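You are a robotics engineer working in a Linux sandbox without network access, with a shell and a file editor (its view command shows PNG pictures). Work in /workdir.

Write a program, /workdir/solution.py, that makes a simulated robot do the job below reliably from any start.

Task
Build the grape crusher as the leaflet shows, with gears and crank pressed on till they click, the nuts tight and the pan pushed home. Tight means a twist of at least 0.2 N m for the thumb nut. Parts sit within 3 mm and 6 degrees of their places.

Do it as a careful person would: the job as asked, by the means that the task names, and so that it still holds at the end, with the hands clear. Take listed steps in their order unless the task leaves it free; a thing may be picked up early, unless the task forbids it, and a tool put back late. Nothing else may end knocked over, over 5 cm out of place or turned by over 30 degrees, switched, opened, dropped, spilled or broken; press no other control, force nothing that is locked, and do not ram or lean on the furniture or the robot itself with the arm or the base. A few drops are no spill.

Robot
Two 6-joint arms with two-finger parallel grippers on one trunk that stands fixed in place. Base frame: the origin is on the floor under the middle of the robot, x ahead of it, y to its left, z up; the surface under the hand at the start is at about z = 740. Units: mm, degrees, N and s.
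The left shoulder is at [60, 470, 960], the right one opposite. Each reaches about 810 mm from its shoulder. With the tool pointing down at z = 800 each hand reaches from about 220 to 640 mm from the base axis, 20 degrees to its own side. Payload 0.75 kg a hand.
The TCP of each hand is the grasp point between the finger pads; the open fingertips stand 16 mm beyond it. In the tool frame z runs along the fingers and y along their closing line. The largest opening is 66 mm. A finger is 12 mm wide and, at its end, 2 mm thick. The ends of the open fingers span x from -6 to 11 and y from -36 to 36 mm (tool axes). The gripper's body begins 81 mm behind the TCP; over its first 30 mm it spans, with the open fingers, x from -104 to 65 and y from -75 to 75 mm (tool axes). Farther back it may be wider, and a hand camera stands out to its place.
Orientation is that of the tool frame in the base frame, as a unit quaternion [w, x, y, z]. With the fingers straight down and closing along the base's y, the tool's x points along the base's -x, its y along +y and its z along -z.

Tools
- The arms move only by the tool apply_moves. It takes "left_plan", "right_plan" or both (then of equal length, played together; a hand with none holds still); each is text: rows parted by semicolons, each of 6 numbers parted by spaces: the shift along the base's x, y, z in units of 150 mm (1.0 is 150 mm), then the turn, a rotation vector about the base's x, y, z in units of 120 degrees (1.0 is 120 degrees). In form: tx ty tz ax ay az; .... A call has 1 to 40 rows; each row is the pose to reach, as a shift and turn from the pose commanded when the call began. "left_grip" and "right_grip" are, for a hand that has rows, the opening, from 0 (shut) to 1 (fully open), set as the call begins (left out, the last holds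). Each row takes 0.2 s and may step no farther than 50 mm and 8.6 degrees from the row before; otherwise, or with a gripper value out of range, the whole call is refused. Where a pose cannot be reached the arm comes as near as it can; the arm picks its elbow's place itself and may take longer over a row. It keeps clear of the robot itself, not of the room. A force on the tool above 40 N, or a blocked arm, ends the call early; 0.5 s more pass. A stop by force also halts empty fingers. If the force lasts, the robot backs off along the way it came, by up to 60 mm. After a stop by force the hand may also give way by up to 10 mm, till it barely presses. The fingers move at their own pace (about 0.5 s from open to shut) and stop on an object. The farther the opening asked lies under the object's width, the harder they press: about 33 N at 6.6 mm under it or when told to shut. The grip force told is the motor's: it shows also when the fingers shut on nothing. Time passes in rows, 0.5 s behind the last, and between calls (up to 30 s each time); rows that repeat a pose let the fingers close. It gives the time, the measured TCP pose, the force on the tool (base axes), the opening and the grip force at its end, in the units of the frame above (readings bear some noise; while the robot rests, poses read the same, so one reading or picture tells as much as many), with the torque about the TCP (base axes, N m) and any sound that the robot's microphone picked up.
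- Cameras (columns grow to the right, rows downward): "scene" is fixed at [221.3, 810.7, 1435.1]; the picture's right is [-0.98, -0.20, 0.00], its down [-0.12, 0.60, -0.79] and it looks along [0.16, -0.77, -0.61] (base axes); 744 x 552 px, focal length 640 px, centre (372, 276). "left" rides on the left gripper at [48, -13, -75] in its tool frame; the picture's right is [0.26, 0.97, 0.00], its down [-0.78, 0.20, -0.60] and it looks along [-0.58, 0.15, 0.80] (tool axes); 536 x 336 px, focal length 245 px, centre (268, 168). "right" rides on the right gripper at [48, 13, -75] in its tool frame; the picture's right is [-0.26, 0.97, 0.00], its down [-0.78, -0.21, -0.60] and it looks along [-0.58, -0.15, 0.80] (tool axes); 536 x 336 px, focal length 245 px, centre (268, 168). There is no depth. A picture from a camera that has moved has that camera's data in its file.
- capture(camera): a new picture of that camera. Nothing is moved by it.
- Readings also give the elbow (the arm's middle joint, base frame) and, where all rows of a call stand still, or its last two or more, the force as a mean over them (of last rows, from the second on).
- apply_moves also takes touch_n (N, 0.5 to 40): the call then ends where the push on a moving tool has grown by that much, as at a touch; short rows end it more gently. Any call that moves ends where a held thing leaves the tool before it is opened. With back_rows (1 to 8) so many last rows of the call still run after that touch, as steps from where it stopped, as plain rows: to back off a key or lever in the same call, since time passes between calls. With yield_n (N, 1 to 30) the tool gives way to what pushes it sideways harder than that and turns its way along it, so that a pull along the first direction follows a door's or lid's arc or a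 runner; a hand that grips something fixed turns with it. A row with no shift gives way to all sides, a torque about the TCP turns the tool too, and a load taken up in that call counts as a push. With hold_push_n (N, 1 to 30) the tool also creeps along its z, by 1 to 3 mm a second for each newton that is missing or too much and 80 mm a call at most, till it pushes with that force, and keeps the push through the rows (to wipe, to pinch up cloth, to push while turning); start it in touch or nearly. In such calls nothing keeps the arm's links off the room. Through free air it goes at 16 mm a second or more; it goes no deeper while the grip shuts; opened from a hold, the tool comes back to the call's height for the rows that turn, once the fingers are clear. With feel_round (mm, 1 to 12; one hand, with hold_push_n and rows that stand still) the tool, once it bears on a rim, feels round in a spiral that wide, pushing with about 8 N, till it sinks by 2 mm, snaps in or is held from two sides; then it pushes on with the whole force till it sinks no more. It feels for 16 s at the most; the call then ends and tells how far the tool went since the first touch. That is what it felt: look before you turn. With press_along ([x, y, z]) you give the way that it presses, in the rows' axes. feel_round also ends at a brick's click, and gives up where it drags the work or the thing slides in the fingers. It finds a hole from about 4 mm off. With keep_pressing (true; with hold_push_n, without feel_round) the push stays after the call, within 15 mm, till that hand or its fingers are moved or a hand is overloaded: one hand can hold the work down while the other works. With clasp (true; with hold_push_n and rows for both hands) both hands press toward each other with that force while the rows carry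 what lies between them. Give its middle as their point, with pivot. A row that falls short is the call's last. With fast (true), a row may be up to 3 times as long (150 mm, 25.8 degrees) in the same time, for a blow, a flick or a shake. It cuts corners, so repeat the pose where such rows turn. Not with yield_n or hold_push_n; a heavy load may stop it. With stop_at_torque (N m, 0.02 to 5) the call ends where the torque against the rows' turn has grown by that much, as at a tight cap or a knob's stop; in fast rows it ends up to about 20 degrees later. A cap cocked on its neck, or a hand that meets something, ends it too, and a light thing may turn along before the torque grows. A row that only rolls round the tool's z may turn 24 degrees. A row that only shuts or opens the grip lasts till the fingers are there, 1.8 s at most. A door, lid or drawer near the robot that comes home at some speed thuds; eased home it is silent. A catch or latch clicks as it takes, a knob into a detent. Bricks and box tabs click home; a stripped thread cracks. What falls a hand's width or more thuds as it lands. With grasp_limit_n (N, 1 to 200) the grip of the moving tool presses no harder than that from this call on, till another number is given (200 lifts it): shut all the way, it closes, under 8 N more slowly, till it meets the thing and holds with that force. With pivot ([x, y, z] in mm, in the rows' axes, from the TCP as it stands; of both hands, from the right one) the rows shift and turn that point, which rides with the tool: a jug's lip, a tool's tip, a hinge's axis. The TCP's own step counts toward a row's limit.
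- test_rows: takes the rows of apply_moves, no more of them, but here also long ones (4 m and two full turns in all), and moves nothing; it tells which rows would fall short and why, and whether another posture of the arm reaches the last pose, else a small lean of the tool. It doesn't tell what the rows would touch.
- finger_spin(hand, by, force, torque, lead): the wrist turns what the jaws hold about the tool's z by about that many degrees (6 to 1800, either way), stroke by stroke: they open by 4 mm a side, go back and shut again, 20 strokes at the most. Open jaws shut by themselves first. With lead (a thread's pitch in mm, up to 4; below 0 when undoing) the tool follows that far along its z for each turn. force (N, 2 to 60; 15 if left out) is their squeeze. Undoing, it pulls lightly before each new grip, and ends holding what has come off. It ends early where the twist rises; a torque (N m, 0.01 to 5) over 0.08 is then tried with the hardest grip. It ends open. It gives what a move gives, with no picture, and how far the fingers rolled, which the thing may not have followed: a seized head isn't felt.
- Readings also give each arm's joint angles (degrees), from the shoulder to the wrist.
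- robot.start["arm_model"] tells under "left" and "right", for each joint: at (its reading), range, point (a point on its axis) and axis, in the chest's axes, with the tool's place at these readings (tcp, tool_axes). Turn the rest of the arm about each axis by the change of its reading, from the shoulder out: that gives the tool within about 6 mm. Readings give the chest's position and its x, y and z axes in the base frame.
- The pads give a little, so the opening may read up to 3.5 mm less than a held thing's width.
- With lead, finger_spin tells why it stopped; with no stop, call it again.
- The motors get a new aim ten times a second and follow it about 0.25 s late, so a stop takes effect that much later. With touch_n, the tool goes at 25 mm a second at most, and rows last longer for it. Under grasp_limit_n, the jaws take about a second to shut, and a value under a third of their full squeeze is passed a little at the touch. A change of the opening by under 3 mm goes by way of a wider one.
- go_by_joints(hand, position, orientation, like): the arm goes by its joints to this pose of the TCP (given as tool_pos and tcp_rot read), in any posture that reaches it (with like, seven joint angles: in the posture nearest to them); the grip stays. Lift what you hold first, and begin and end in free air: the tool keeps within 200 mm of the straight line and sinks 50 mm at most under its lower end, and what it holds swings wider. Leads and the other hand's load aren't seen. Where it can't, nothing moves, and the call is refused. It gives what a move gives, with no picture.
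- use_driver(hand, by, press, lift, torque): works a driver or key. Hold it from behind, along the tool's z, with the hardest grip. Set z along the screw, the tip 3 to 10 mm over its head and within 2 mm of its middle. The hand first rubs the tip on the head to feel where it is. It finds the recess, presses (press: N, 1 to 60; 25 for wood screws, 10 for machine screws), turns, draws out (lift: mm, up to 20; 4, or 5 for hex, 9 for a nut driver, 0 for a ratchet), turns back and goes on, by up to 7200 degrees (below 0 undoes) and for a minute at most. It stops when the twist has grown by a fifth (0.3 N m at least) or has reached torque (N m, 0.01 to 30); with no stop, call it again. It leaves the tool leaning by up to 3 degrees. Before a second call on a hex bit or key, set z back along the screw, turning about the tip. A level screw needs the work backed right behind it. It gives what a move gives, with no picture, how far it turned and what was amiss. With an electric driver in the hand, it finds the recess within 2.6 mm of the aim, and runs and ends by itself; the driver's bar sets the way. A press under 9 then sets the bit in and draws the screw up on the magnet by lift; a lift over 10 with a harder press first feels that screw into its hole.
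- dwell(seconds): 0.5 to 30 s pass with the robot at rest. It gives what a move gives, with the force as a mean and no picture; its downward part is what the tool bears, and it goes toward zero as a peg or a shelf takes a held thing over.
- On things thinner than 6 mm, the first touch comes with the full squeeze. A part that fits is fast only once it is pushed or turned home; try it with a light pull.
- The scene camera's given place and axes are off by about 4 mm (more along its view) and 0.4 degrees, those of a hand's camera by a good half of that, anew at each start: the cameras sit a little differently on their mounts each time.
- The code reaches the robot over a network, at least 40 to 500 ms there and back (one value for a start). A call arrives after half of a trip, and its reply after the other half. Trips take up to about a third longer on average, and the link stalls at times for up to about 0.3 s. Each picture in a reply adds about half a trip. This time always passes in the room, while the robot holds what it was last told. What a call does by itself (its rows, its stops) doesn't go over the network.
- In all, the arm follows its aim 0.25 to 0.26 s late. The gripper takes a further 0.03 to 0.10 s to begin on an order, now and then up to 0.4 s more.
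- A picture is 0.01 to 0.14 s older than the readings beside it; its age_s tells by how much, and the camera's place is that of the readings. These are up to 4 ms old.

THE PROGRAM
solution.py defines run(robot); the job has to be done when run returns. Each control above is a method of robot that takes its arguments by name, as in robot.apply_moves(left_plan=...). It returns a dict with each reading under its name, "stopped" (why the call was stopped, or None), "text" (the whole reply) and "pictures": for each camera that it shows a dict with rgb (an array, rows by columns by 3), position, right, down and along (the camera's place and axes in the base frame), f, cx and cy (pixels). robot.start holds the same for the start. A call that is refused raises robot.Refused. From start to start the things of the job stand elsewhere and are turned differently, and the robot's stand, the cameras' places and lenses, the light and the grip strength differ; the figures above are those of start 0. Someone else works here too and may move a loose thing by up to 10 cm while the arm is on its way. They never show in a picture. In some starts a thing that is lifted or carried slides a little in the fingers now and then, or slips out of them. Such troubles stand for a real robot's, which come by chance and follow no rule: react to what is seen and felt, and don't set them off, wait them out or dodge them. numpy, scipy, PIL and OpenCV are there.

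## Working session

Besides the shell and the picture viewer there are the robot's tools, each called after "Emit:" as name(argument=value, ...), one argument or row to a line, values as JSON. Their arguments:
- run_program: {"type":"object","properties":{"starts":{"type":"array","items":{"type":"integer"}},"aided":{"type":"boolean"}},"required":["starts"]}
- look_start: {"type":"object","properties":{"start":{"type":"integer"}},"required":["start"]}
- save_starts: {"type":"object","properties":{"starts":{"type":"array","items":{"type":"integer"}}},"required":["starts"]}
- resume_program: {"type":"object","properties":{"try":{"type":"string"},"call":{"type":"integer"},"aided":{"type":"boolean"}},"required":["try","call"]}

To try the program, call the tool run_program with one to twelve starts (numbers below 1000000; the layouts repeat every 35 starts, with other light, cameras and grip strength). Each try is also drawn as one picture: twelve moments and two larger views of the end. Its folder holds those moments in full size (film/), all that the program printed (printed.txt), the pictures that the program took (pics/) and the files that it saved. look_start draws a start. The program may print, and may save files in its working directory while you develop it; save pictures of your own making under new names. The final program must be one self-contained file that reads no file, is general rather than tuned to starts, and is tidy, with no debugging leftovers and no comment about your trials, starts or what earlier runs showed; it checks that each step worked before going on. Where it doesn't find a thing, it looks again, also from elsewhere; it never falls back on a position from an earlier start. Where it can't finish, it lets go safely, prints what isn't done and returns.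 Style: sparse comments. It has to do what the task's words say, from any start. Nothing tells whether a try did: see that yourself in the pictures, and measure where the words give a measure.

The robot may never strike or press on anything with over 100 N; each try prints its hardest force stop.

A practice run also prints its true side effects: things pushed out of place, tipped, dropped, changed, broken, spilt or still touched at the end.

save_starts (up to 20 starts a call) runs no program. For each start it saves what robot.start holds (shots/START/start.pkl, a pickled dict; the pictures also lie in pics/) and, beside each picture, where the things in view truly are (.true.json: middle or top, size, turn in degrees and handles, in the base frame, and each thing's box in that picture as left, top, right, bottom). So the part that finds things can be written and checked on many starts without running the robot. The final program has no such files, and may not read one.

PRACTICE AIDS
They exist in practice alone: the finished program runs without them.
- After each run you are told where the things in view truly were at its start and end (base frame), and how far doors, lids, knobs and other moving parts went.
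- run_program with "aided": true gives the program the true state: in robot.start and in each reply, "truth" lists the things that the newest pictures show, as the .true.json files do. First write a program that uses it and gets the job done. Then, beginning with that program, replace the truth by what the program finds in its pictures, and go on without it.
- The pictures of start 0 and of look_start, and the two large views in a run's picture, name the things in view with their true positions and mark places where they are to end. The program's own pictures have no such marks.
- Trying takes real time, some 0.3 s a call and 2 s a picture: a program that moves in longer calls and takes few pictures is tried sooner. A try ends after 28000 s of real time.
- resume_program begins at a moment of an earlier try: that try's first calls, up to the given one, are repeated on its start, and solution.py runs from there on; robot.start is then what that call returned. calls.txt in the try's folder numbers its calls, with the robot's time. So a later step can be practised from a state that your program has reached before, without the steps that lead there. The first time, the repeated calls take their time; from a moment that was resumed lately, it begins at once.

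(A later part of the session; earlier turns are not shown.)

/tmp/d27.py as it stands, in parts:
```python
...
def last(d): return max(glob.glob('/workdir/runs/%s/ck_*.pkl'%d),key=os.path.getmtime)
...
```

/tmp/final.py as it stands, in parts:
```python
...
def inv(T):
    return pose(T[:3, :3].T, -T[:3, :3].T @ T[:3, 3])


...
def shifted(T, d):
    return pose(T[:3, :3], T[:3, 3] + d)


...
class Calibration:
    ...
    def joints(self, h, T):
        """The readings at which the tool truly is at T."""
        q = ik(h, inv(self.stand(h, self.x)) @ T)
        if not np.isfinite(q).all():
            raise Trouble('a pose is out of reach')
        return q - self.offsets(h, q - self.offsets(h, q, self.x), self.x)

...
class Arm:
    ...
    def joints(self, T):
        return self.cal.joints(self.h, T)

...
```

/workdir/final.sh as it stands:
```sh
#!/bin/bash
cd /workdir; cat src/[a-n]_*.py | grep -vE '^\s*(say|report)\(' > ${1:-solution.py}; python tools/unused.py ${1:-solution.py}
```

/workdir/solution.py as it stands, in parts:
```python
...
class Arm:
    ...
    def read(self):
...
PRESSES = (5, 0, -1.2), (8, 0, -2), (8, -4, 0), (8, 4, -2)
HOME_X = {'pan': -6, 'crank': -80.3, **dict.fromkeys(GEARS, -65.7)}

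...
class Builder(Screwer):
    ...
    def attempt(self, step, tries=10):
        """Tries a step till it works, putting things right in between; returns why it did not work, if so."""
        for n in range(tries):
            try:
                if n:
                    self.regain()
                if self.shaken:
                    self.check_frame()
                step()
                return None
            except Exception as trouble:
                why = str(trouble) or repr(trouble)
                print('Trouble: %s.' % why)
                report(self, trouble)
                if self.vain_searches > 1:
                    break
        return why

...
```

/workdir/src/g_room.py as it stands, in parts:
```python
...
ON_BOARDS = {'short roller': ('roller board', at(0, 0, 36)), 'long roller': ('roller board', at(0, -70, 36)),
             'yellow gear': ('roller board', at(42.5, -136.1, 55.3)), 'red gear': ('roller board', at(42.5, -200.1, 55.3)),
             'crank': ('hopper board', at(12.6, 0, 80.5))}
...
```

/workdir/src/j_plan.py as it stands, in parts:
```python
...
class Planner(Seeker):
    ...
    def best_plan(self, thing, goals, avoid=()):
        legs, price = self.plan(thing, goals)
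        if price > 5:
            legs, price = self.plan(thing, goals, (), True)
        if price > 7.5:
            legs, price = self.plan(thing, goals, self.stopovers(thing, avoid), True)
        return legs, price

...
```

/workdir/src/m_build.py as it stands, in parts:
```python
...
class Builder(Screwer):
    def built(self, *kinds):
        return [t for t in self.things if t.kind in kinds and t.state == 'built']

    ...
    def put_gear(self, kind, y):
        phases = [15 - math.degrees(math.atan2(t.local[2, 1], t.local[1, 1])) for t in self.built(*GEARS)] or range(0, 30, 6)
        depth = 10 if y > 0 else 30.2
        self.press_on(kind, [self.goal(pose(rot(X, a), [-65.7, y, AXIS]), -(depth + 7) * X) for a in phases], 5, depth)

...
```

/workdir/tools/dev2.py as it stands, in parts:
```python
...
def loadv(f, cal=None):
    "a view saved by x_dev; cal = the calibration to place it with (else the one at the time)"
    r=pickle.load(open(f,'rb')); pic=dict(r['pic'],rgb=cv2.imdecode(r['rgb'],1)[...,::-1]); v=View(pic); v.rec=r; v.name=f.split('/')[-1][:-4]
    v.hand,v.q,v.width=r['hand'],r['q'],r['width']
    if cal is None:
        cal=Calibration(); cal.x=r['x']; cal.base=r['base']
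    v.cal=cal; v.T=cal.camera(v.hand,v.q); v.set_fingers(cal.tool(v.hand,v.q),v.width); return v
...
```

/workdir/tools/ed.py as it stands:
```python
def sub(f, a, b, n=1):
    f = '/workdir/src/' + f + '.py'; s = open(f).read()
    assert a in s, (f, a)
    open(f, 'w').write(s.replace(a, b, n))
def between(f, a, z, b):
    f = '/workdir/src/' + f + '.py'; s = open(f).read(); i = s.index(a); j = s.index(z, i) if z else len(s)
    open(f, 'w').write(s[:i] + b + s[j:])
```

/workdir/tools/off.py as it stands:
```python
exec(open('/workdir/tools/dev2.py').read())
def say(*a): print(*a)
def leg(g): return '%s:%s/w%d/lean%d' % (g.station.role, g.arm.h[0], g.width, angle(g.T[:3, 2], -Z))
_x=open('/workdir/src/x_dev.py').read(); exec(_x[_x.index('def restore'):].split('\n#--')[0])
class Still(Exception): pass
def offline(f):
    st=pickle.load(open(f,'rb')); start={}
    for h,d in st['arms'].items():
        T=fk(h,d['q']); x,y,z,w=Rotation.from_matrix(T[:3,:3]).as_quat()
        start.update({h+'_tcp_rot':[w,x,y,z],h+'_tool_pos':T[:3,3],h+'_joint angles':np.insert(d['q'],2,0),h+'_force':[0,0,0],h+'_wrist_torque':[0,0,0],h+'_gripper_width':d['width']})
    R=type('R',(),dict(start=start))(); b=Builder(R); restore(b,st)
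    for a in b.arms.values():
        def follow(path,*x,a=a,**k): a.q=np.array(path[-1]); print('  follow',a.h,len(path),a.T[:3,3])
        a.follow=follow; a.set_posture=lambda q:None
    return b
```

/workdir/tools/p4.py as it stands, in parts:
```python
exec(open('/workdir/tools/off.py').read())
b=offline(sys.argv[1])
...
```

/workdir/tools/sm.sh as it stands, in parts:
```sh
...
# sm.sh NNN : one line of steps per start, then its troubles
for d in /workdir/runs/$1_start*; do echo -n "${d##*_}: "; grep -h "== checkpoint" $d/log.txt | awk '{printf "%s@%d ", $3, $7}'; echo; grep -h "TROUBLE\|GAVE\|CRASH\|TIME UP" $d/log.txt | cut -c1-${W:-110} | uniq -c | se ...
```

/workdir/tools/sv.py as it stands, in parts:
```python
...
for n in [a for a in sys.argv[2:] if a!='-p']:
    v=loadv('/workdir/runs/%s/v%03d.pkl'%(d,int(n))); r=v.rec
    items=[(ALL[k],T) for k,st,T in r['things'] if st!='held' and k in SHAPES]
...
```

```bash
cd /workdir && python - <<'E'
exec(open('/workdir/tools/ed.py').read())
sub('m_build',"                if self.vain_searches > 1:\n","                if self.vain_searches > 1 or n and self.link.last['time'] > PATIENCE:\n")
sub('m_build',"HOME_X = {","PATIENCE = 3400  # seconds after which a step is tried only twice\nHOME_X = {")
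E
./final.sh; python /tmp/undef.py solution.py; grep -n "truth\|say(\|report(\|open(\|pickle\|print(" solution.py; grep -n "#" solution.py | grep -v -- "-----" | cut -c1-170; head -22 solution.py; python - <<'E'
import ast
t=ast.parse(open('/workdir/solution.py').read())
print('ok',len(t.body))
E
sed -n '/def slide_on/,/def put_gear/p' solution.py
```

```text
unused def run
2611 lines; longest 181
Builder []
 attr/method clash set()
Arm []
 attr/method clash set()
dups []
2585:                print('Trouble: %s.' % why)
2605:            print('Not done: %s (%s).' % (', '.join(name for name, _ in steps[n:]), why))
2608:        print('The crusher is built.')
2611:        print('The hands are not parked (%s).' % why)
314:STIFFNESS = np.array([1.15, 3.5, 2.8, 1.1, 1.2, 0.38])  # N m a degree
994:WALL, EDGE = -645.0, -250.0  # the room's wall and the table's near edge, from the frame
1434:            # The edges of a collar that points up are faint, so the height has to tell.
2287:FREE_RUN = 1980  # degrees that a nut surely turns before it bears on the hopper
2290:PATIENCE = 3400  # seconds after which a step is tried only twice
"""Builds the grape crusher with two arms, guided by edge models of its parts in the hand cameras."""
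import itertools
import math
from functools import lru_cache, partial

import cv2
import numpy as np
from scipy.spatial import ConvexHull
from scipy.spatial.transform import Rotation

TABLE = 740.0
X, Y, Z = np.eye(3)


class Trouble(Exception):
    """A step did not work."""


# ---------------------------------------------------------------- geometry (mm, degrees)

def unit(v):
    v = np.asarray(v, float)
ok 132
    def slide_on(self, thing, goals, lead, depth):
        """Slides a gear or the crank on its shaft, turning it to and fro where teeth meet, presses it, lets go and takes a picture."""
        arm, local = self.offer(thing, goals, -8 * X)
        clicks, turn = self.link.clicks, 0

        def pending():
            return self.link.clicks == clicks and arm.width > arm.span - 8

        try:
            F = self.seat(arm, shifted(local, (7 - depth) * X), lead * X, X, 7, 3)
            point, ahead, left = put(arm.hold, lead * X), F[:3, 0], depth
            for degrees in TURNS:
                if left < 5 or not pending():
                    break
                turn, T = degrees, F @ local @ pose(rot(X, degrees)) @ inv(arm.hold)
                if turn:
                    arm.follow(arm.line(shifted(T, -ahead * min(left + 2.5, depth - 5))), 10, free=False)
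                left = arm.thrust(T, point, ahead, 1.5, 7) if pending() else left
            for force in PRESSES:
                if pending():
                    arm.push(F[:3, :3] @ force, point, ahead)
            arm.relax()
            if pending() and arm.short_of(T, point, ahead) > 5:
                arm.worn = True
                raise Trouble('the %s does not go on its shaft' % thing.kind)
        except Trouble:
            if self.link.clicks == clicks:
                raise
            arm.relax()
        self.cal.loosen('frame', 2, 1)
        local, thing.way = local @ pose(rot(X, turn)), self.frame.T[:3, 0] * -(depth + 7)
        view = self.leave_at(arm, local)
        found = self.found_at(thing, [view], local, -X, depth)
        thing.local = local if found is None else pose(found[:3, :3], local[:3, 3])
        return view

    def push_in(self, thing, distance, force):
        """Pushes the pan, a gear or the crank toward the frame with a fingertip."""
        hub = put(at(HOME_X[thing.kind], *thing.local[1:3, 3]), ring(0, -6 * X, 9 if thing.kind == 'crank' else 11, 8))
        return self.poke([[-79.6, 0, 31]] if thing.kind == 'pan' else hub, X, distance, force, thing)

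    def press_on(self, kind, goals, lead, depth):
        """Gets a gear or the crank to click. The fingers that hold it may be in the way; a fingertip then pushes it home."""
        if self.built(kind):
            return
        thing, clicks, view = self.pick(kind, []), self.link.clicks, None
        try:
            if thing.state == 'held' or thing.anchor != 'frame' or thing.failures % 3 == 0:
                view = self.slide_on(thing, goals, lead, depth)
            for force in (6, 10):
                if self.link.clicks == clicks:
                    home = pose(thing.local[:3, :3], [HOME_X[kind], *thing.local[1:3, 3]])
                    found = self.spy(thing, view, home, -X, depth)
                    out = max(home[0, 3] - found[0, 3], 0)
                    thing.local = pose(found[:3, :3], home[:3, 3] - out * X)
                    view = self.snap(self.push_in(thing, out + 4, force))
        finally:
            if self.link.clicks > clicks and thing.state != 'held' and thing.anchor == 'frame':
                thing.state, thing.local[0, 3] = 'built', HOME_X[kind]
        if thing.state != 'built':
            raise Trouble('the %s does not click' % kind)

    def put_gear(self, kind, y):
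```

```bash
cd /workdir && cat > /tmp/e24.py <<'E'
exec(open('/workdir/tools/off.py').read())
d='/workdir/runs/047_start140'
log=open(d+'/log.txt').read().split('\n')
i=max(k for k,l in enumerate(log) if 'checkpoint red' in l); n=int([l for l in log[:i] if l.startswith('  view')][-1].split()[1])
for mode in ('click','poke','lost'):
    b=offline(d+'/ck_yellow.pkl'); v=loadv(d+'/v%03d.pkl'%n); b.cal=v.cal
    for t in b.things: t.cal=v.cal
    for a in b.arms.values():
        a.cal=v.cal
        def follow(path,*x,a=a,**k): a.q=np.array(path[-1])
        a.follow=follow; a.send=lambda *x,**k: None; a.aim=a.q.copy()
    def offer(thing,goals,farther):
        legs,_=b.best_plan(thing,goals); leave=legs[0][1]; a=leave.arm
        a.held,a.hold,a.span,a.width,thing.state=thing,inv(leave.T)@leave.part,45.4,(44.7 if mode!='lost' else 0.1),'held'
        a.q=a.joints(shifted(leave.T,-23*X)); a.aim=a.q.copy()
        if mode=='click':
            def push(*x,**k): b.link.clicks+=1
            a.push=push
        return a, inv(b.frame.T)@leave.part
    b.offer=offer; b.seat=lambda *a,**k: b.frame.T; b.snap=lambda *a,**k: v; b.look_at=lambda *a,**k: v
    def travel(arm,T,*a,**k): arm.q=arm.joints(T); arm.aim=arm.q.copy()
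    b.travel=travel
    if mode=='poke':
        real=b.push_in
        def pi(*a): r=real(*a); b.link.clicks+=1; return r
        b.push_in=pi
    if mode=='lost': b.found_at=lambda *a,**k: None
    try: b.put_gear('red gear',-21); print(mode,'built',[(t.kind,t.local[:3,3]) for t in b.built('red gear')])
    except Trouble as e: print(mode,'Trouble',e)
E
timeout 150 python /tmp/e24.py 2>&1 | tail -40 | cut -c1-160
```

```text
Traceback (most recent call last):
  File "/tmp/e24.py", line 28, in <module>
    try: b.put_gear('red gear',-21); print(mode,'built',[(t.kind,t.local[:3,3]) for t in b.built('red gear')])
         ~~~~~~~~~~^^^^^^^^^^^^^^^^
  File "/workdir/src/m_build.py", line 257, in put_gear
    self.press_on(kind, [self.goal(pose(rot(X, a), [-65.7, y, AXIS]), -(depth + 7) * X) for a in phases], 5, depth)
    ~~~~~~~~~~~~~^^^^^^^^^^^^^^^^^^^^^^^^^^^^^^^^^^^^^^^^^^^^^^^^^^^^^^^^^^^^^^^^^^^^^^^^^^^^^^^^^^^^^^^^^^^^^^^^^^
  File "/workdir/src/m_build.py", line 240, in press_on
    view = self.slide_on(thing, goals, lead, depth)
  File "/workdir/src/m_build.py", line 208, in slide_on
    say('    slide', turn, float(left), arm.force, truth(self, thing.kind))
                                        ^^^^^^^^^
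AttributeError: 'Arm' object has no attribute 'force'
```

```bash
cd /workdir && sed -i "2i Arm.force = 0; truth = lambda *a: ''" /tmp/e24.py && timeout 150 python /tmp/e24.py 2>&1 | tail -40 | cut -c1-160; grep -n "\.force\b" solution.py; cat src/x_dev.py | cut -c1-200 | head -120
```

```text
    slide 0 -2.500054856509683 0 
    push (5, 0, -1.2) [ 0.  -0.  -0.   2.5  0.   0. ] 0 1
    found red gear 0.8422083158713733 400 [ 3.6  -0.14 -0.3   0.94 -1.72  1.06]
click built [('red gear', array([-65.7, -21. , 100.6]))]
    slide 0 -2.500054856509683 0 
    push (5, 0, -1.2) [ 0.  -0.  -0.   2.5  0.   0. ] 0 0
    push (8, 0, -2) [ 0.  -0.  -0.   2.5  0.   0. ] 0 0
    push (8, -4, 0) [ 0.  -0.  -0.   2.5  0.   0. ] 0 0
    push (8, 4, -2) [ 0.  -0.  -0.   2.5  0.   0. ] 0 0
    found red gear 0.8422083158713733 400 [ 3.6  -0.14 -0.3   0.94 -1.72  1.06]
    found red gear 0.8415854971818121 421 [ 1.2   0.02 -0.07  1.   -1.92  1.16]
    poke plan right 2.1611074820423877 [ 0.77  0.   -0.64] [-71.7  -13.22 108.38]
    poke right [-81.7  -13.19 108.32] 0 10.000022967511892
poke built [('red gear', array([-65.7, -21. , 100.6]))]
lost Trouble a red gear has gone astray

import pickle, time as _time
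_LOG = open('log.txt', 'w')
def say(*a):
    _LOG.write(' '.join(np.array2string(np.asarray(x), precision=2, suppress_small=True) if isinstance(x, np.ndarray) else '%.2f' % x if isinstance(x, float) else str(x) for x in a) + '\n'); _LOG.flus
_N = [0]
TRUTH = {}
_snap, _call = Bench.view_of, Link.call
def _view_of(self, arm, picture):
    v = _snap(self, arm, picture); v.n = _N[0]; _N[0] += 1
    pickle.dump(dict(pic={k: picture[k] for k in ('position', 'right', 'down', 'along', 'f', 'cx', 'cy')}, rgb=cv2.imencode('.png', v.rgb[..., ::-1])[1], hand=arm.h, q=arm.q, width=arm.width, x=self.c
        things=[(t.kind, t.state, t.T) for t in self.things], hold=(arm.held.kind, arm.hold) if arm.held else None, time=self.link.last['time'], truth=self.link.truth), open('v%03d.pkl' % v.n, 'wb'))
    say('  view', v.n, arm.h, 't', float(self.link.last['time']), 'call', self.link.n)
    return v
Bench.view_of = _view_of
Link.n, Link.truth = 0, None
Arm.force = property(lambda s: np.array(s.link.last[s.h + '_force']))
def _linkcall(self, name, **k):
    r = _call(self, name, **k); self.n += 1
    if 'truth' in r: self.truth = r['truth']
    if r.get('stopped'): say('  STOP', name, r['stopped'][:150])
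    for line in r['text'].split('\n'):
        if 'out of reach' in line or line.startswith('heard'): say('  TEXT', self.n, line[:250])
    return r
Link.call = _linkcall
_add = Calibration.add
def _caladd(self, view, name, fit):
    T = self.expect(view, name)[0]; _add(self, view, name, fit)
    say('    cal', name, 'sup', float(fit.support), 'size', int(fit.size), 'strain', float(fit.strain), gap(fit.T, T))
Calibration.add = _caladd

def _trace(cls, name, show=None):
    f = getattr(cls, name)
    def g(self, *a, **k):
        t0 = _time.time()
        try: r = f(self, *a, **k)
        except Trouble as e:
            say('  !', name, e); raise
        if show: say(' ', name, *show(self, r, *a), '(%.1fs cpu-wall)' % (_time.time() - t0) if _time.time() - t0 > 3 and name == 'best_plan' else '')
        return r
    setattr(cls, name, g)
def _leg(g): return '%s:%s/w%d/l%d' % (g.station.role, g.arm.h[0], g.width, angle(g.T[:3, 2], -Z)) + '/tw%d' % norm(g.station.twist) * bool(g.station.twist.any())
_trace(Planner, 'best_plan', lambda s, r, t, *a: (t.kind, t.state, t.T[:3, 3], float(r[1]), [(_leg(a), _leg(b)) for a, b in r[0] or []]))
_trace(Seeker, 'inspect', lambda s, r, k, T, *a: (k, T[:3, 3], '->', *((r.kind, r.T[:3, 3], r.T[2, :3], float(r.merit), float(r.support), 'clue', float(r.clue)) if r else ())))
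_trace(Handler, 'close_on', lambda s, r, arm, t, P, G, w: (t.kind, 'width', arm.width, 'of', w, 'miss', gap(arm.T, P @ G)[3:]))

_see = Handler.see_hold
def _see_hold(self, arm, view, *a):
    H = arm.hold
    fit = _see(self, arm, view, *a)
    if not fit: say('  ! see_hold fails, width', arm.width); return fit
    say('    hold', arm.held.kind, 'sup', float(fit.support), 'size', int(fit.size), 'change', gap(arm.hold, H), 'width', arm.width) if fit.support < 0.55 or np.abs(gap(arm.hold, H)).max() > 2 else 0;
Handler.see_hold = _see_hold
_fin = Fitter.frame_in
def _frame_in(self, view, *a):
    F = _fin(self, view, *a); say('    frame', gap(F, self.frame.T)) if np.abs(gap(F, self.frame.T)).max() > 1.5 or np.abs(gap(F, self.frame.T)).max() < 1e-6 else 0; return F
Fitter.frame_in = _frame_in
for _n in ('set_down', 'regain', 'hand_over'): _trace(Handler, _n, lambda s, r, *a: ('done t', float(s.link.last['time'])))
def checkpoint(b, name):
    say('== checkpoint', name, 'call', b.link.n, 't', float(b.link.last['time']))
    st = dict(prior=b.cal.prior, cal=(b.cal.x, b.cal.cov, b.cal.seen, b.cal.base), wood=b.wood, wall=b.wall, n=b.link.n,
              things=[{k: v for k, v in t.__dict__.items() if k not in ('cal', 'shape')} for t in b.things],
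              arms={h: {k: (b.things.index(v) if k == 'held' and v else v) for k, v in a.__dict__.items() if k not in ('cal', 'link', 'dice')} for h, a in b.arms.items()})
    pickle.dump(st, open('ck_%s.pkl' % name, 'wb'))
    pickle.dump(st['cal'], open('cal.pkl', 'wb'))
def restore(b, st):
    b.cal.x, b.cal.cov, b.cal.seen, b.cal.base = st['cal']; b.wood, b.wall, b.views = st['wood'], st['wall'], []
    b.cal.prior = st.get('prior', b.cal.prior)
    for d in st['things']:
        t = b.add(d['kind'], {**SHAPES, **FIXTURES, 'leaflet': LEAFLET}[d['kind']], d['local']); t.__dict__.update(d)
    b.frame = [t for t in b.things if t.kind == 'frame'][0]
    for h, d in st['arms'].items():
        b.arms[h].__dict__.update(d)
        b.arms[h].inside = b.arms[h].bound = None
        if d['held'] is not None: b.arms[h].held = b.things[d['held']]
        b.arms[h].read()
    b.link.n, b.stocked = st['n'], True
    b.models = {h: type('V', (View,), {})(dict(rgb=np.zeros((336, 536, 3), np.uint8), f=245., cx=268., cy=168., position=np.zeros(3), right=X, down=Y, along=Z)) for h in SIDE}
#--
_MOVES = open('moves.pkl', 'wb')
_send = Arm.send
def _armsend(self, aims, grip=None, free=True, **k):
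    q0, a0, band = self.q.copy(), self.aim.copy(), self.band(self.q)
    r = _send(self, aims, grip, free, **k)
    pickle.dump(dict(h=self.h, q0=q0, a0=a0, q=self.q, aim=self.aim, aims=aims, F=self.force, M=self.torque, free=free, k=k, stop=r, held=self.held and self.held.kind, band=band, n=self.link.n, width=
    return r
Arm.send = _armsend
def truth(*a):
    try: return _truth(*a)
    except Exception: return 'T?'
def _truth(b, name, place=None):
    held = [a.T[:3, 3] for a in b.arms.values() if a.held]
    near = put(b.frame.T, place) if place is not None else held[0] if held else b.frame.T[:3, 3]
    T = [t for t in b.link.truth or [] if name.split()[-1] in t['name'] and 'board' not in t['name'] and norm(np.array(t['centre']) - near) < 70]
    fr = [t for t in b.link.truth or [] if 'frame' in t['name']]
    if fr: TRUTH['frame'] = np.array(fr[0]['centre']) + [13, 0, -71]
    t = min(T, key=lambda t: norm(np.array(t['centre']) - near), default=None)
    return 'T%s y%d t%d' % (np.round(t['centre'] - TRUTH.get('frame', b.frame.T[:3, 3])).astype(int).tolist(), t['yaw'], t.get('tilt')) if t else ''
def resumed(robot):
    import base64
    b = Builder(robot); restore(b, pickle.loads(base64.b64decode(STATE))); return b
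```

Emit:
run_program(
  starts=[301,304,307,310,313,316,319,322,325,328,331,334],
)

```text
start 301: the program ran to its end; ended at 2725 s after 1224 calls; force stops 0; side effects: none; picture: runs/048_start301/film.png
truly, at the start (base frame, mm): mash pan middle [396.0, 363.0, 773.0], turned -91.0 degrees; bearing block middle [674.0, 157.0, 748.0], turned -31.0 degrees; bearing block middle [379.0, 440.0, 748.0], turned 172.0 degrees; bearing block middle [294.0, 331.0, 749.0], turned 81.0 degrees; bearing block middle [319.0, 64.0, 748.0], turned 175.0 degrees; short shaft roller middle [451.0, -188.0, 776.0], turned -91.0 degrees; long shaft roller middle [439.0, -258.0, 776.0], turned -91.0 degrees; clamp bar middle [572.0, -289.0, 760.0], turned -91.0 degrees; clamp bar middle [615.0, -371.0, 760.0], turned -89.0 degrees; hopper middle [549.0, 281.0, 776.0], turned -91.0 degrees; gear middle [495.0, -325.0, 795.0], turned -91.0 degrees; gear middle [494.0, -389.0, 795.0], turned -91.0 degrees; crank middle [389.0, 196.0, 798.0], turned -91.0 degrees; thumb nut middle [354.0, -341.0, 759.0], turned -6.0 degrees; thumb nut middle [404.0, -311.0, 759.0], turned -164.0 degrees; thumb nut middle [354.0, -476.0, 748.0], turned -90.0 degrees
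truly, at the end (base frame, mm): mash pan middle [510.0, -1.0, 772.0], turned -89.0 degrees; short shaft roller middle [524.0, 21.0, 841.0], turned -90.0 degrees; long shaft roller middle [514.0, -22.0, 841.0], turned -90.0 degrees; clamp bar middle [478.0, 0.0, 856.0], turned -90.0 degrees; hopper middle [527.0, -1.0, 890.0], turned -90.0 degrees; gear middle [464.0, 21.0, 841.0], turned -90.0 degrees; gear middle [464.0, -23.0, 841.0], turned -90.0 degrees; crank middle [435.0, -27.0, 819.0], turned -90.0 degrees; thumb nut middle [478.0, 79.0, 876.0], turned 104.0 degrees; thumb nut middle [578.0, 79.0, 876.0], turned 137.0 degrees; thumb nut middle [578.0, -81.0, 876.0], turned 56.0 degrees; thumb nut middle [478.0, -81.0, 876.0], turned -112.0 degrees; cocktail napkin middle [455.0, 648.0, 755.0], its own corners [[432.0, 670.0, 744.0], [421.0, 770.0, 741.0], [444.0, 586.0, 773.0], [537.0, 602.0, 740.0]], 32% lying open; hopper board middle [464.0, 283.0, 787.0], turned -91.0 degrees
Trouble: a block was not where it had been seen.
Trouble: a block does not go in.
The crusher is built.

start 304: the program ran to its end; ended at 2386 s after 1194 calls; force stops 0; side effects: none; picture: runs/048_start304/film.png
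truly, at the start (base frame, mm): mash pan middle [469.0, 533.0, 769.0], turned 178.0 degrees; bearing block middle [359.0, 79.0, 748.0], turned 37.0 degrees; bearing block middle [412.0, 237.0, 748.0], turned 94.0 degrees; bearing block middle [470.0, 371.0, 759.0], turned -49.0 degrees; bearing block middle [353.0, 436.0, 759.0], turned -124.0 degrees; short shaft roller middle [441.0, -156.0, 776.0], turned -83.0 degrees; long shaft roller middle [440.0, -227.0, 776.0], turned -83.0 degrees; clamp bar middle [576.0, -238.0, 760.0], turned -83.0 degrees; clamp bar middle [687.0, -198.0, 750.0], turned -177.0 degrees; hopper middle [630.0, 367.0, 776.0], turned 166.0 degrees; gear middle [506.0, -285.0, 795.0], turned -83.0 degrees; gear middle [514.0, -349.0, 795.0], turned -83.0 degrees; crank middle [411.0, 296.0, 798.0], turned -97.0 degrees; thumb nut middle [521.0, -392.0, 748.0], turned 51.0 degrees; thumb nut middle [363.0, -298.0, 759.0], turned -107.0 degrees; thumb nut middle [326.0, -121.0, 748.0], turned -20.0 degrees
truly, at the end (base frame, mm): mash pan middle [510.0, 49.0, 772.0], turned -89.0 degrees; short shaft roller middle [523.0, 71.0, 841.0], turned -90.0 degrees; long shaft roller middle [514.0, 28.0, 841.0], turned -90.0 degrees; clamp bar middle [478.0, 50.0, 856.0], turned -90.0 degrees; clamp bar middle [578.0, 49.0, 856.0], turned -90.0 degrees; hopper middle [529.0, 48.0, 890.0], turned 90.0 degrees; gear middle [463.0, 71.0, 841.0], turned -90.0 degrees; gear middle [464.0, 28.0, 841.0], turned -90.0 degrees; crank middle [434.0, 19.0, 821.0], turned -90.0 degrees; thumb nut middle [478.0, -31.0, 876.0], turned 10.0 degrees; thumb nut middle [478.0, 129.0, 876.0], turned -69.0 degrees; thumb nut middle [578.0, -31.0, 876.0], turned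 64.0 degrees; thumb nut middle [578.0, 129.0, 876.0], turned 176.0 degrees; cocktail napkin middle [455.0, 698.0, 755.0], its own corners [[432.0, 720.0, 744.0], [421.0, 820.0, 741.0], [444.0, 636.0, 773.0], [537.0, 652.0, 740.0]], 32% lying open; hopper board middle [496.0, 374.0, 787.0], turned -97.0 degrees
Trouble: a nut does not go in.
The crusher is built.

start 307: the program ran to its end; ended at 3298 s after 1352 calls; force stops 0; side effects: none; picture: runs/048_start307/film.png
truly, at the start (base frame, mm): mash pan middle [415.0, 462.0, 771.0], turned -27.0 degrees; bearing block middle [628.0, 61.0, 748.0], turned 29.0 degrees; bearing block middle [366.0, 244.0, 759.0], turned 7.0 degrees; bearing block middle [385.0, 307.0, 759.0], turned -179.0 degrees; bearing block middle [616.0, 176.0, 759.0], turned -118.0 degrees; short shaft roller middle [495.0, -191.0, 776.0], turned -97.0 degrees; long shaft roller middle [477.0, -260.0, 776.0], turned -97.0 degrees; clamp bar middle [605.0, -304.0, 760.0], turned -97.0 degrees; clamp bar middle [676.0, -173.0, 757.0], turned 89.0 degrees; hopper middle [591.0, 327.0, 776.0], turned -143.0 degrees; gear middle [526.0, -332.0, 795.0], turned -97.0 degrees; gear middle [518.0, -396.0, 795.0], turned -97.0 degrees; crank middle [435.0, 227.0, 798.0], turned -97.0 degrees; thumb nut middle [293.0, -449.0, 748.0], turned -165.0 degrees; thumb nut middle [503.0, -436.0, 748.0], turned 52.0 degrees; thumb nut middle [316.0, -379.0, 748.0], turned 148.0 degrees
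truly, at the end (base frame, mm): mash pan middle [511.0, 0.0, 772.0], turned -90.0 degrees; short shaft roller middle [524.0, 21.0, 841.0], turned -90.0 degrees; long shaft roller middle [514.0, -22.0, 841.0], turned -89.0 degrees; clamp bar middle [478.0, 0.0, 856.0], turned -90.0 degrees; hopper middle [529.0, 0.0, 890.0], turned -90.0 degrees; gear middle [464.0, 21.0, 841.0], turned -90.0 degrees; gear middle [464.0, -22.0, 841.0], turned 91.0 degrees; crank middle [435.0, -26.0, 819.0], turned -89.0 degrees; thumb nut middle [578.0, -81.0, 876.0], turned -38.0 degrees; thumb nut middle [478.0, -80.0, 876.0], turned -78.0 degrees; thumb nut middle [478.0, 80.0, 876.0], turned -174.0 degrees; thumb nut middle [578.0, 79.0, 876.0], turned 152.0 degrees; cocktail napkin middle [455.0, 648.0, 755.0], its own corners [[432.0, 670.0, 744.0], [421.0, 770.0, 741.0], [444.0, 586.0, 773.0], [537.0, 602.0, 740.0]], 32% lying open
Trouble: a pan has gone astray.
Trouble: a pose is out of reach.
Trouble: the right arm was stopped on its way: stopped in row 20 (right hand): the held thing left the tool; the commanded pose is now the measured one.
Trouble: the right arm was stopped on its way: stopped in row 15 (right hand): the held thing left the tool; the commanded pose is now the measured one.
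The crusher is built.

start 310: the program ran to its end; ended at 2558 s after 1048 calls; force stops 0; side effects: none; picture: runs/048_start310/film.png
truly, at the start (base frame, mm): mash pan middle [330.0, 272.0, 773.0], turned 180.0 degrees; bearing block middle [405.0, 410.0, 748.0], turned -76.0 degrees; bearing block middle [624.0, 43.0, 748.0], turned -165.0 degrees; bearing block middle [351.0, -65.0, 748.0], turned 65.0 degrees; bearing block middle [373.0, 92.0, 748.0], turned -163.0 degrees; short shaft roller middle [410.0, -232.0, 776.0], turned -90.0 degrees; long shaft roller middle [400.0, -302.0, 776.0], turned -90.0 degrees; clamp bar middle [506.0, -512.0, 749.0], turned 16.0 degrees; clamp bar middle [579.0, -379.0, 760.0], turned -143.0 degrees; hopper middle [528.0, 318.0, 776.0], turned -76.0 degrees; gear middle [458.0, -368.0, 795.0], turned -90.0 degrees; gear middle [459.0, -432.0, 795.0], turned -90.0 degrees; crank middle [366.0, 153.0, 798.0], turned -90.0 degrees; thumb nut middle [296.0, -81.0, 748.0], turned 76.0 degrees; thumb nut middle [277.0, -517.0, 748.0], turned -39.0 degrees; thumb nut middle [571.0, -274.0, 759.0], turned -177.0 degrees
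truly, at the end (base frame, mm): mash pan middle [460.0, -51.0, 772.0], turned -90.0 degrees; long shaft roller middle [464.0, -73.0, 841.0], turned -90.0 degrees; clamp bar middle [429.0, -51.0, 856.0], turned 90.0 degrees; hopper middle [478.0, -52.0, 890.0], turned -91.0 degrees; gear middle [413.0, -30.0, 841.0], turned -90.0 degrees; gear middle [414.0, -73.0, 841.0], turned -90.0 degrees; crank middle [384.0, -78.0, 819.0], turned -90.0 degrees; thumb nut middle [528.0, 28.0, 876.0], turned 28.0 degrees; thumb nut middle [428.0, 29.0, 876.0], turned 159.0 degrees; thumb nut middle [428.0, -131.0, 876.0], turned -125.0 degrees; cocktail napkin middle [405.0, 595.0, 754.0], its own corners [[380.0, 621.0, 741.0], [354.0, 718.0, 741.0], [394.0, 537.0, 764.0], [487.0, 552.0, 740.0]], 33% lying open; roller board middle [446.0, -330.0, 775.0], turned -90.0 degrees
The crusher is built.

start 313: the program ran to its end; ended at 2310 s after 1115 calls; force stops 0; side effects: none; picture: runs/048_start313/film.png
truly, at the start (base frame, mm): mash pan middle [370.0, 277.0, 773.0], turned -15.0 degrees; bearing block middle [401.0, 401.0, 748.0], turned -15.0 degrees; bearing block middle [363.0, 16.0, 748.0], turned 85.0 degrees; bearing block middle [339.0, -58.0, 748.0], turned 122.0 degrees; bearing block middle [550.0, 97.0, 756.0], turned -131.0 degrees; short shaft roller middle [455.0, -244.0, 776.0], turned -90.0 degrees; long shaft roller middle [445.0, -314.0, 776.0], turned -90.0 degrees; clamp bar middle [585.0, -368.0, 760.0], turned 93.0 degrees; clamp bar middle [513.0, -519.0, 749.0], turned -161.0 degrees; hopper middle [622.0, 318.0, 776.0], turned -164.0 degrees; gear middle [503.0, -380.0, 795.0], turned -90.0 degrees; gear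 middle [503.0, -444.0, 795.0], turned -90.0 degrees; crank middle [429.0, 145.0, 798.0], turned -90.0 degrees; thumb nut middle [591.0, -187.0, 748.0], turned -121.0 degrees; thumb nut middle [653.0, -327.0, 748.0], turned 176.0 degrees; thumb nut middle [317.0, -417.0, 748.0], turned 21.0 degrees
truly, at the end (base frame, mm): mash pan middle [510.0, -51.0, 772.0], turned -89.0 degrees; clamp bar middle [579.0, -51.0, 856.0], turned 90.0 degrees; clamp bar middle [479.0, -51.0, 856.0], turned 90.0 degrees; hopper middle [529.0, -51.0, 890.0], turned 90.0 degrees; gear middle [464.0, -29.0, 841.0], turned -90.0 degrees; gear middle [464.0, -73.0, 841.0], turned -90.0 degrees; crank middle [435.0, -78.0, 819.0], turned -90.0 degrees; thumb nut middle [578.0, 29.0, 876.0], turned 112.0 degrees; thumb nut middle [478.0, -131.0, 876.0], turned -170.0 degrees; thumb nut middle [478.0, 29.0, 876.0], turned 120.0 degrees; cocktail napkin middle [455.0, 598.0, 755.0], its own corners [[432.0, 620.0, 744.0], [421.0, 720.0, 741.0], [444.0, 536.0, 773.0], [537.0, 552.0, 740.0]], 32% lying open; roller board middle [489.0, -342.0, 775.0], turned -90.0 degrees
The crusher is built.

start 316: the program ran to its end; ended at 2881 s after 1235 calls; force stops 0; side effects: none; picture: runs/048_start316/film.png
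truly, at the start (base frame, mm): mash pan middle [360.0, 218.0, 773.0], turned 62.0 degrees; bearing block middle [385.0, -182.0, 748.0], turned -125.0 degrees; bearing block middle [485.0, -16.0, 749.0], turned -16.0 degrees; bearing block middle [370.0, -103.0, 748.0], turned -151.0 degrees; bearing block middle [512.0, 282.0, 754.0], turned 90.0 degrees; short shaft roller middle [468.0, -344.0, 776.0], turned -92.0 degrees; long shaft roller middle [456.0, -413.0, 776.0], turned -92.0 degrees; clamp bar middle [442.0, -275.0, 749.0], turned -178.0 degrees; clamp bar middle [665.0, -358.0, 749.0], turned 86.0 degrees; hopper middle [561.0, 136.0, 776.0], turned 7.0 degrees; gear middle [512.0, -481.0, 795.0], turned -92.0 degrees; gear middle [510.0, -545.0, 795.0], turned -92.0 degrees; crank middle [382.0, 52.0, 798.0], turned -90.0 degrees; thumb nut middle [306.0, -510.0, 748.0], turned -43.0 degrees; thumb nut middle [311.0, -571.0, 748.0], turned 134.0 degrees; thumb nut middle [589.0, -495.0, 759.0], turned -79.0 degrees
truly, at the end (base frame, mm): mash pan middle [508.0, -151.0, 772.0], turned -91.0 degrees; short shaft roller middle [522.0, -129.0, 841.0], turned -90.0 degrees; long shaft roller middle [512.0, -172.0, 841.0], turned -90.0 degrees; clamp bar middle [576.0, -151.0, 856.0], turned -90.0 degrees; clamp bar middle [476.0, -150.0, 856.0], turned 90.0 degrees; hopper middle [527.0, -152.0, 890.0], turned 90.0 degrees; gear middle [462.0, -129.0, 841.0], turned -90.0 degrees; gear middle [462.0, -172.0, 841.0], turned 90.0 degrees; crank middle [432.0, -175.0, 819.0], turned -90.0 degrees; thumb nut middle [477.0, -71.0, 876.0], turned 104.0 degrees; thumb nut middle [476.0, -231.0, 876.0], turned 162.0 degrees; thumb nut middle [576.0,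 -231.0, 876.0], turned -18.0 degrees; thumb nut middle [577.0, -71.0, 876.0], turned 0.0 degrees; cocktail napkin middle [455.0, 498.0, 755.0], its own corners [[432.0, 520.0, 744.0], [421.0, 620.0, 741.0], [444.0, 436.0, 773.0], [537.0, 452.0, 740.0]], 32% lying open; roller board middle [500.0, -442.0, 775.0], turned -92.0 degrees
The crusher is built.

start 319: the program ran to its end; ended at 2239 s after 1105 calls; force stops 0; side effects: none; picture: runs/048_start319/film.png
truly, at the start (base frame, mm): mash pan middle [425.0, 360.0, 773.0], turned -27.0 degrees; bearing block middle [560.0, 121.0, 749.0], turned 3.0 degrees; bearing block middle [332.0, 0.0, 748.0], turned 7.0 degrees; bearing block middle [365.0, -77.0, 748.0], turned 121.0 degrees; bearing block middle [531.0, 391.0, 759.0], turned -42.0 degrees; short shaft roller middle [451.0, -275.0, 776.0], turned -82.0 degrees; long shaft roller middle [451.0, -346.0, 776.0], turned -82.0 degrees; clamp bar middle [587.0, -356.0, 760.0], turned -82.0 degrees; clamp bar middle [649.0, -388.0, 760.0], turned 83.0 degrees; hopper middle [680.0, 311.0, 774.0], turned -168.0 degrees; gear middle [517.0, -404.0, 795.0], turned -82.0 degrees; gear middle [526.0, -467.0, 795.0], turned -82.0 degrees; crank middle [445.0, 170.0, 798.0], turned -85.0 degrees; thumb nut middle [699.0, -312.0, 748.0], turned -113.0 degrees; thumb nut middle [650.0, -249.0, 748.0], turned 156.0 degrees; thumb nut middle [355.0, -154.0, 748.0], turned 16.0 degrees
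truly, at the end (base frame, mm): mash pan middle [511.0, -51.0, 772.0], turned -90.0 degrees; short shaft roller middle [524.0, -30.0, 841.0], turned -90.0 degrees; long shaft roller middle [513.0, -73.0, 841.0], turned -90.0 degrees; clamp bar middle [479.0, -52.0, 856.0], turned 90.0 degrees; hopper middle [530.0, -52.0, 890.0], turned 90.0 degrees; gear middle [464.0, -30.0, 841.0], turned -90.0 degrees; gear middle [463.0, -73.0, 841.0], turned -90.0 degrees; crank middle [433.0, -74.0, 819.0], turned -90.0 degrees; thumb nut middle [478.0, 28.0, 876.0], turned -124.0 degrees; thumb nut middle [479.0, -132.0, 876.0], turned -163.0 degrees; thumb nut middle [578.0, 29.0, 876.0], turned 20.0 degrees; thumb nut middle [579.0, -131.0, 876.0], turned 139.0 degrees; cocktail napkin middle [455.0, 598.0, 755.0], its own corners [[432.0, 620.0, 744.0], [421.0, 720.0, 741.0], [444.0, 536.0, 773.0], [537.0, 552.0, 740.0]], 32% lying open; roller board middle [500.0, -367.0, 775.0], turned -82.0 degrees
Trouble: a block was not where it had been seen.
The crusher is built.

start 322: the program ran to its end; ended at 1219 s after 754 calls; force stops 0; side effects: none; picture: runs/048_start322/film.png
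truly, at the start (base frame, mm): mash pan middle [385.0, 368.0, 770.0], turned -47.0 degrees; bearing block middle [464.0, 69.0, 752.0], turned 50.0 degrees; bearing block middle [352.0, -88.0, 748.0], turned -138.0 degrees; bearing block middle [524.0, 43.0, 748.0], turned 139.0 degrees; bearing block middle [306.0, -110.0, 748.0], turned -24.0 degrees; short shaft roller middle [454.0, -294.0, 776.0], turned -90.0 degrees; long shaft roller middle [444.0, -364.0, 776.0], turned -90.0 degrees; clamp bar middle [495.0, -226.0, 749.0], turned -179.0 degrees; clamp bar middle [675.0, -432.0, 749.0], turned 95.0 degrees; hopper middle [618.0, 263.0, 776.0], turned -67.0 degrees; gear middle [502.0, -430.0, 795.0], turned -90.0 degrees; gear middle [503.0, -494.0, 795.0], turned -90.0 degrees; crank middle [459.0, 125.0, 798.0], turned -84.0 degrees; thumb nut middle [488.0, -532.0, 751.0], turned 179.0 degrees; thumb nut middle [367.0, -237.0, 748.0], turned -127.0 degrees; thumb nut middle [584.0, -533.0, 751.0], turned 137.0 degrees
truly, at the end (base frame, mm): mash pan middle [509.0, -99.0, 772.0], turned -90.0 degrees; short shaft roller middle [523.0, -79.0, 841.0], turned -91.0 degrees; long shaft roller middle [513.0, -120.0, 841.0], turned -90.0 degrees; clamp bar middle [577.0, -100.0, 856.0], turned -90.0 degrees; clamp bar middle [477.0, -99.0, 856.0], turned 90.0 degrees; hopper middle [527.0, -98.0, 890.0], turned -90.0 degrees; gear middle [463.0, -78.0, 841.0], turned -91.0 degrees; gear middle [463.0, -119.0, 841.0], turned 90.0 degrees; crank middle [459.0, 125.0, 798.0], turned -84.0 degrees; thumb nut middle [488.0, -532.0, 751.0], turned 179.0 degrees; thumb nut middle [577.0, -19.0, 882.0], turned -117.0 degrees; thumb nut middle [584.0, -533.0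, 751.0], turned 137.0 degrees; thumb nut middle [480.0, -572.0, 748.0], turned 163.0 degrees; cocktail napkin middle [455.0, 548.0, 755.0], its own corners [[432.0, 570.0, 744.0], [421.0, 670.0, 741.0], [444.0, 486.0, 773.0], [537.0, 502.0, 740.0]], 32% lying open; roller board middle [490.0, -392.0, 775.0], turned -90.0 degrees
Trouble: the fingers did not close on a block as they should.
Trouble: no hand can turn a nut.
Trouble: no hand can turn a nut.
Trouble: no hand can turn a nut.
Trouble: no hand can turn a nut.
Trouble: no hand can turn a nut.
Trouble: no hand can turn a nut.
Trouble: no hand can turn a nut.
Trouble: no hand can turn a nut.
Trouble: no hand can turn a nut.
Trouble: no hand can turn a nut.
Not done: nut 1, nut 2, nut 3, nut 4, crank, last check (no hand can turn a nut).

start 325: the program ran to its end; ended at 2595 s after 1292 calls; force stops 0; side effects: none; picture: runs/048_start325/film.png
truly, at the start (base frame, mm): mash pan middle [326.0, 93.0, 771.0], turned 5.0 degrees; bearing block middle [366.0, -45.0, 748.0], turned 2.0 degrees; bearing block middle [437.0, 393.0, 748.0], turned 10.0 degrees; bearing block middle [666.0, 107.0, 748.0], turned -54.0 degrees; bearing block middle [322.0, -54.0, 748.0], turned 100.0 degrees; short shaft roller middle [455.0, -244.0, 776.0], turned -90.0 degrees; long shaft roller middle [444.0, -314.0, 776.0], turned -90.0 degrees; clamp bar middle [641.0, -432.0, 757.0], turned 135.0 degrees; clamp bar middle [316.0, -485.0, 749.0], turned -92.0 degrees; hopper middle [607.0, 279.0, 776.0], turned -148.0 degrees; gear middle [502.0, -380.0, 795.0], turned -90.0 degrees; gear middle [502.0, -444.0, 795.0], turned -90.0 degrees; crank middle [413.0, 124.0, 798.0], turned -86.0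 degrees; thumb nut middle [452.0, -431.0, 759.0], turned -87.0 degrees; thumb nut middle [532.0, -508.0, 748.0], turned 77.0 degrees; thumb nut middle [579.0, -185.0, 748.0], turned -11.0 degrees
truly, at the end (base frame, mm): mash pan middle [510.0, -51.0, 772.0], turned -91.0 degrees; short shaft roller middle [524.0, -30.0, 841.0], turned -90.0 degrees; clamp bar middle [578.0, -52.0, 856.0], turned -91.0 degrees; clamp bar middle [478.0, -51.0, 856.0], turned 90.0 degrees; hopper middle [528.0, -52.0, 890.0], turned -90.0 degrees; gear middle [464.0, -29.0, 841.0], turned -90.0 degrees; gear middle [464.0, -73.0, 841.0], turned -90.0 degrees; crank middle [434.0, -78.0, 819.0], turned -90.0 degrees; thumb nut middle [478.0, 29.0, 876.0], turned 98.0 degrees; thumb nut middle [477.0, -131.0, 876.0], turned -7.0 degrees; thumb nut middle [577.0, -131.0, 876.0], turned -31.0 degrees; thumb nut middle [578.0, 29.0, 876.0], turned -69.0 degrees; cocktail napkin middle [455.0, 598.0, 755.0], its own corners [[432.0, 620.0, 744.0], [421.0, 720.0, 741.0], [444.0, 536.0, 773.0], [537.0, 552.0, 740.0]], 32% lying open; roller board middle [490.0, -342.0, 775.0], turned -90.0 degrees
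Trouble: a block was not where it had been seen.
Trouble: a bar was not where it had been seen.
Trouble: a bar does not go in.
Trouble: a pose is out of reach.
The crusher is built.

start 328: the program ran to its end; ended at 2382 s after 1102 calls; force stops 0; side effects: none; picture: runs/048_start328/film.png
truly, at the start (base frame, mm): mash pan middle [393.0, 330.0, 773.0], turned -19.0 degrees; bearing block middle [482.0, 184.0, 759.0], turned -106.0 degrees; bearing block middle [621.0, 41.0, 748.0], turned 179.0 degrees; bearing block middle [334.0, 209.0, 748.0], turned 6.0 degrees; bearing block middle [492.0, 116.0, 749.0], turned 43.0 degrees; short shaft roller middle [487.0, -243.0, 776.0], turned -91.0 degrees; long shaft roller middle [476.0, -313.0, 776.0], turned -91.0 degrees; clamp bar middle [591.0, -310.0, 760.0], turned 89.0 degrees; clamp bar middle [506.0, -541.0, 749.0], turned -15.0 degrees; hopper middle [620.0, 357.0, 776.0], turned -6.0 degrees; gear middle [532.0, -380.0, 795.0], turned -91.0 degrees; gear middle [531.0, -444.0, 795.0], turned -91.0 degrees; crank middle [426.0, 184.0, 798.0], turned -97.0 degrees; thumb nut middle [306.0, -190.0, 748.0], turned -63.0 degrees; thumb nut middle [307.0, -453.0, 748.0], turned 134.0 degrees; crusher frame middle [515.0, -50.0, 811.0], turned -90.0 degrees
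truly, at the end (base frame, mm): mash pan middle [509.0, -52.0, 772.0], turned -90.0 degrees; short shaft roller middle [523.0, -30.0, 841.0], turned -91.0 degrees; clamp bar middle [478.0, -52.0, 856.0], turned 89.0 degrees; clamp bar middle [577.0, -53.0, 856.0], turned -91.0 degrees; hopper middle [528.0, -52.0, 890.0], turned -91.0 degrees; gear middle [463.0, -30.0, 841.0], turned -91.0 degrees; gear middle [462.0, -73.0, 841.0], turned 89.0 degrees; crank middle [433.0, -78.0, 819.0], turned -90.0 degrees; thumb nut middle [478.0, 28.0, 876.0], turned -10.0 degrees; thumb nut middle [578.0, 28.0, 876.0], turned -72.0 degrees; thumb nut middle [476.0, -132.0, 876.0], turned -48.0 degrees; roller board middle [520.0, -342.0, 775.0], turned -91.0 degrees
Trouble: a block has moved.
Trouble: a block was not where it had been seen.
The crusher is built.

start 331: the program ran to its end; ended at 2337 s after 1170 calls; force stops 0; side effects: none; picture: runs/048_start331/film.png
truly, at the start (base frame, mm): mash pan middle [359.0, 451.0, 770.0], turned 17.0 degrees; bearing block middle [646.0, 111.0, 748.0], turned 13.0 degrees; bearing block middle [510.0, 492.0, 748.0], turned -164.0 degrees; bearing block middle [292.0, 307.0, 748.0], turned -84.0 degrees; bearing block middle [321.0, 64.0, 748.0], turned 50.0 degrees; short shaft roller middle [455.0, -144.0, 776.0], turned -90.0 degrees; long shaft roller middle [445.0, -214.0, 776.0], turned -90.0 degrees; clamp bar middle [585.0, -326.0, 760.0], turned 89.0 degrees; clamp bar middle [620.0, -242.0, 760.0], turned -90.0 degrees; hopper middle [500.0, 326.0, 776.0], turned 6.0 degrees; gear middle [503.0, -280.0, 795.0], turned -90.0 degrees; gear middle [503.0, -344.0, 795.0], turned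 -90.0 degrees; crank middle [439.0, 218.0, 798.0], turned -82.0 degrees; thumb nut middle [710.0, -200.0, 748.0], turned -104.0 degrees; thumb nut middle [313.0, -335.0, 748.0], turned -55.0 degrees; thumb nut middle [328.0, 15.0, 748.0], turned 55.0 degrees
truly, at the end (base frame, mm): mash pan middle [511.0, 50.0, 772.0], turned -90.0 degrees; short shaft roller middle [524.0, 71.0, 841.0], turned -90.0 degrees; clamp bar middle [478.0, 50.0, 856.0], turned 90.0 degrees; clamp bar middle [579.0, 49.0, 856.0], turned -90.0 degrees; hopper middle [529.0, 49.0, 890.0], turned -89.0 degrees; gear middle [464.0, 71.0, 841.0], turned -90.0 degrees; gear middle [464.0, 28.0, 841.0], turned -89.0 degrees; crank middle [435.0, 24.0, 819.0], turned -90.0 degrees; thumb nut middle [478.0, -30.0, 876.0], turned -66.0 degrees; thumb nut middle [478.0, 130.0, 876.0], turned 97.0 degrees; thumb nut middle [578.0, 130.0, 876.0], turned 137.0 degrees; cocktail napkin middle [455.0, 697.0, 755.0], its own corners [[432.0, 721.0, 743.0], [420.0, 820.0, 741.0], [445.0, 634.0, 768.0], [537.0, 652.0, 740.0]], 32% lying open; hopper board middle [500.0, 316.0, 787.0], turned -82.0 degrees
Trouble: a block has moved.
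Trouble: a block was not where it had been seen.
The crusher is built.

start 334: the program ran to its end; ended at 2714 s after 1450 calls; force stops 0; side effects: none; picture: runs/048_start334/film.png
truly, at the start (base frame, mm): mash pan middle [402.0, 430.0, 773.0], turned -177.0 degrees; bearing block middle [326.0, 13.0, 748.0], turned -24.0 degrees; bearing block middle [300.0, 155.0, 748.0], turned -171.0 degrees; bearing block middle [478.0, 317.0, 759.0], turned -10.0 degrees; bearing block middle [642.0, 95.0, 748.0], turned -31.0 degrees; short shaft roller middle [448.0, -196.0, 776.0], turned -91.0 degrees; long shaft roller middle [437.0, -266.0, 776.0], turned -91.0 degrees; clamp bar middle [573.0, -326.0, 760.0], turned -91.0 degrees; clamp bar middle [612.0, -297.0, 760.0], turned -91.0 degrees; hopper middle [651.0, 316.0, 776.0], turned 176.0 degrees; gear middle [494.0, -333.0, 795.0], turned -91.0 degrees; gear middle [493.0, -397.0, 795.0], turned -91.0 degrees; crank middle [433.0, 246.0, 798.0], turned -93.0 degrees; thumb nut middle [591.0, -130.0, 748.0], turned -96.0 degrees; thumb nut middle [659.0, -253.0, 748.0], turned 90.0 degrees; thumb nut middle [375.0, -23.0, 748.0], turned -69.0 degrees
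truly, at the end (base frame, mm): mash pan middle [510.0, -1.0, 772.0], turned -90.0 degrees; short shaft roller middle [524.0, 20.0, 841.0], turned -90.0 degrees; long shaft roller middle [514.0, -23.0, 841.0], turned -90.0 degrees; clamp bar middle [578.0, -2.0, 856.0], turned -90.0 degrees; clamp bar middle [479.0, -1.0, 856.0], turned -90.0 degrees; hopper middle [528.0, -1.0, 890.0], turned 90.0 degrees; gear middle [464.0, 21.0, 841.0], turned -90.0 degrees; gear middle [464.0, -22.0, 841.0], turned -90.0 degrees; crank middle [434.0, -27.0, 819.0], turned -90.0 degrees; thumb nut middle [478.0, -81.0, 876.0], turned -117.0 degrees; thumb nut middle [478.0, 79.0, 876.0], turned -154.0 degrees; thumb nut middle [578.0, 78.0, 876.0], turned 74.0 degrees; thumb nut middle [578.0, -82.0, 876.0], turned 99.0 degrees; cocktail napkin middle [455.0, 648.0, 755.0], its own corners [[432.0, 670.0, 744.0], [421.0, 770.0, 741.0], [444.0, 586.0, 773.0], [537.0, 602.0, 740.0]], 32% lying open; roller board middle [482.0, -295.0, 775.0], turned -91.0 degrees; hopper board middle [511.0, 330.0, 787.0], turned -93.0 degrees
Trouble: a block has moved.
Trouble: a pose is out of reach.
Trouble: a pose is out of reach.
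The crusher is built.
```

```bash
cd /workdir; cp solution.py /tmp/solution_048.py; ./final.sh /tmp/final.py >/dev/null; cmp /tmp/final.py solution.py && echo same; ls runs/048_start322 runs/048_start310 runs/048_start310/film; python - <<'E'
from PIL import Image
for s in (310,313,328,331,322):
    print(s, Image.open('/workdir/runs/048_start%d/film.png'%s).size)
E
```

```text
same
runs/048_start310:
calls.txt
film
film.png
pics
printed.txt
solution.py

runs/048_start310/film:
00_0s.png
01_55s.png
02_120s.png
03_248s.png
04_393s.png
05_604s.png
06_844s.png
07_1038s.png
08_1282s.png
09_1756s.png
10_2169s.png
11_2558s.png

runs/048_start322:
calls.txt
film
film.png
pics
printed.txt
solution.py
310 (1280, 1000)
313 (1280, 1000)
328 (1280, 1000)
331 (1280, 1000)
322 (1280, 1000)
```

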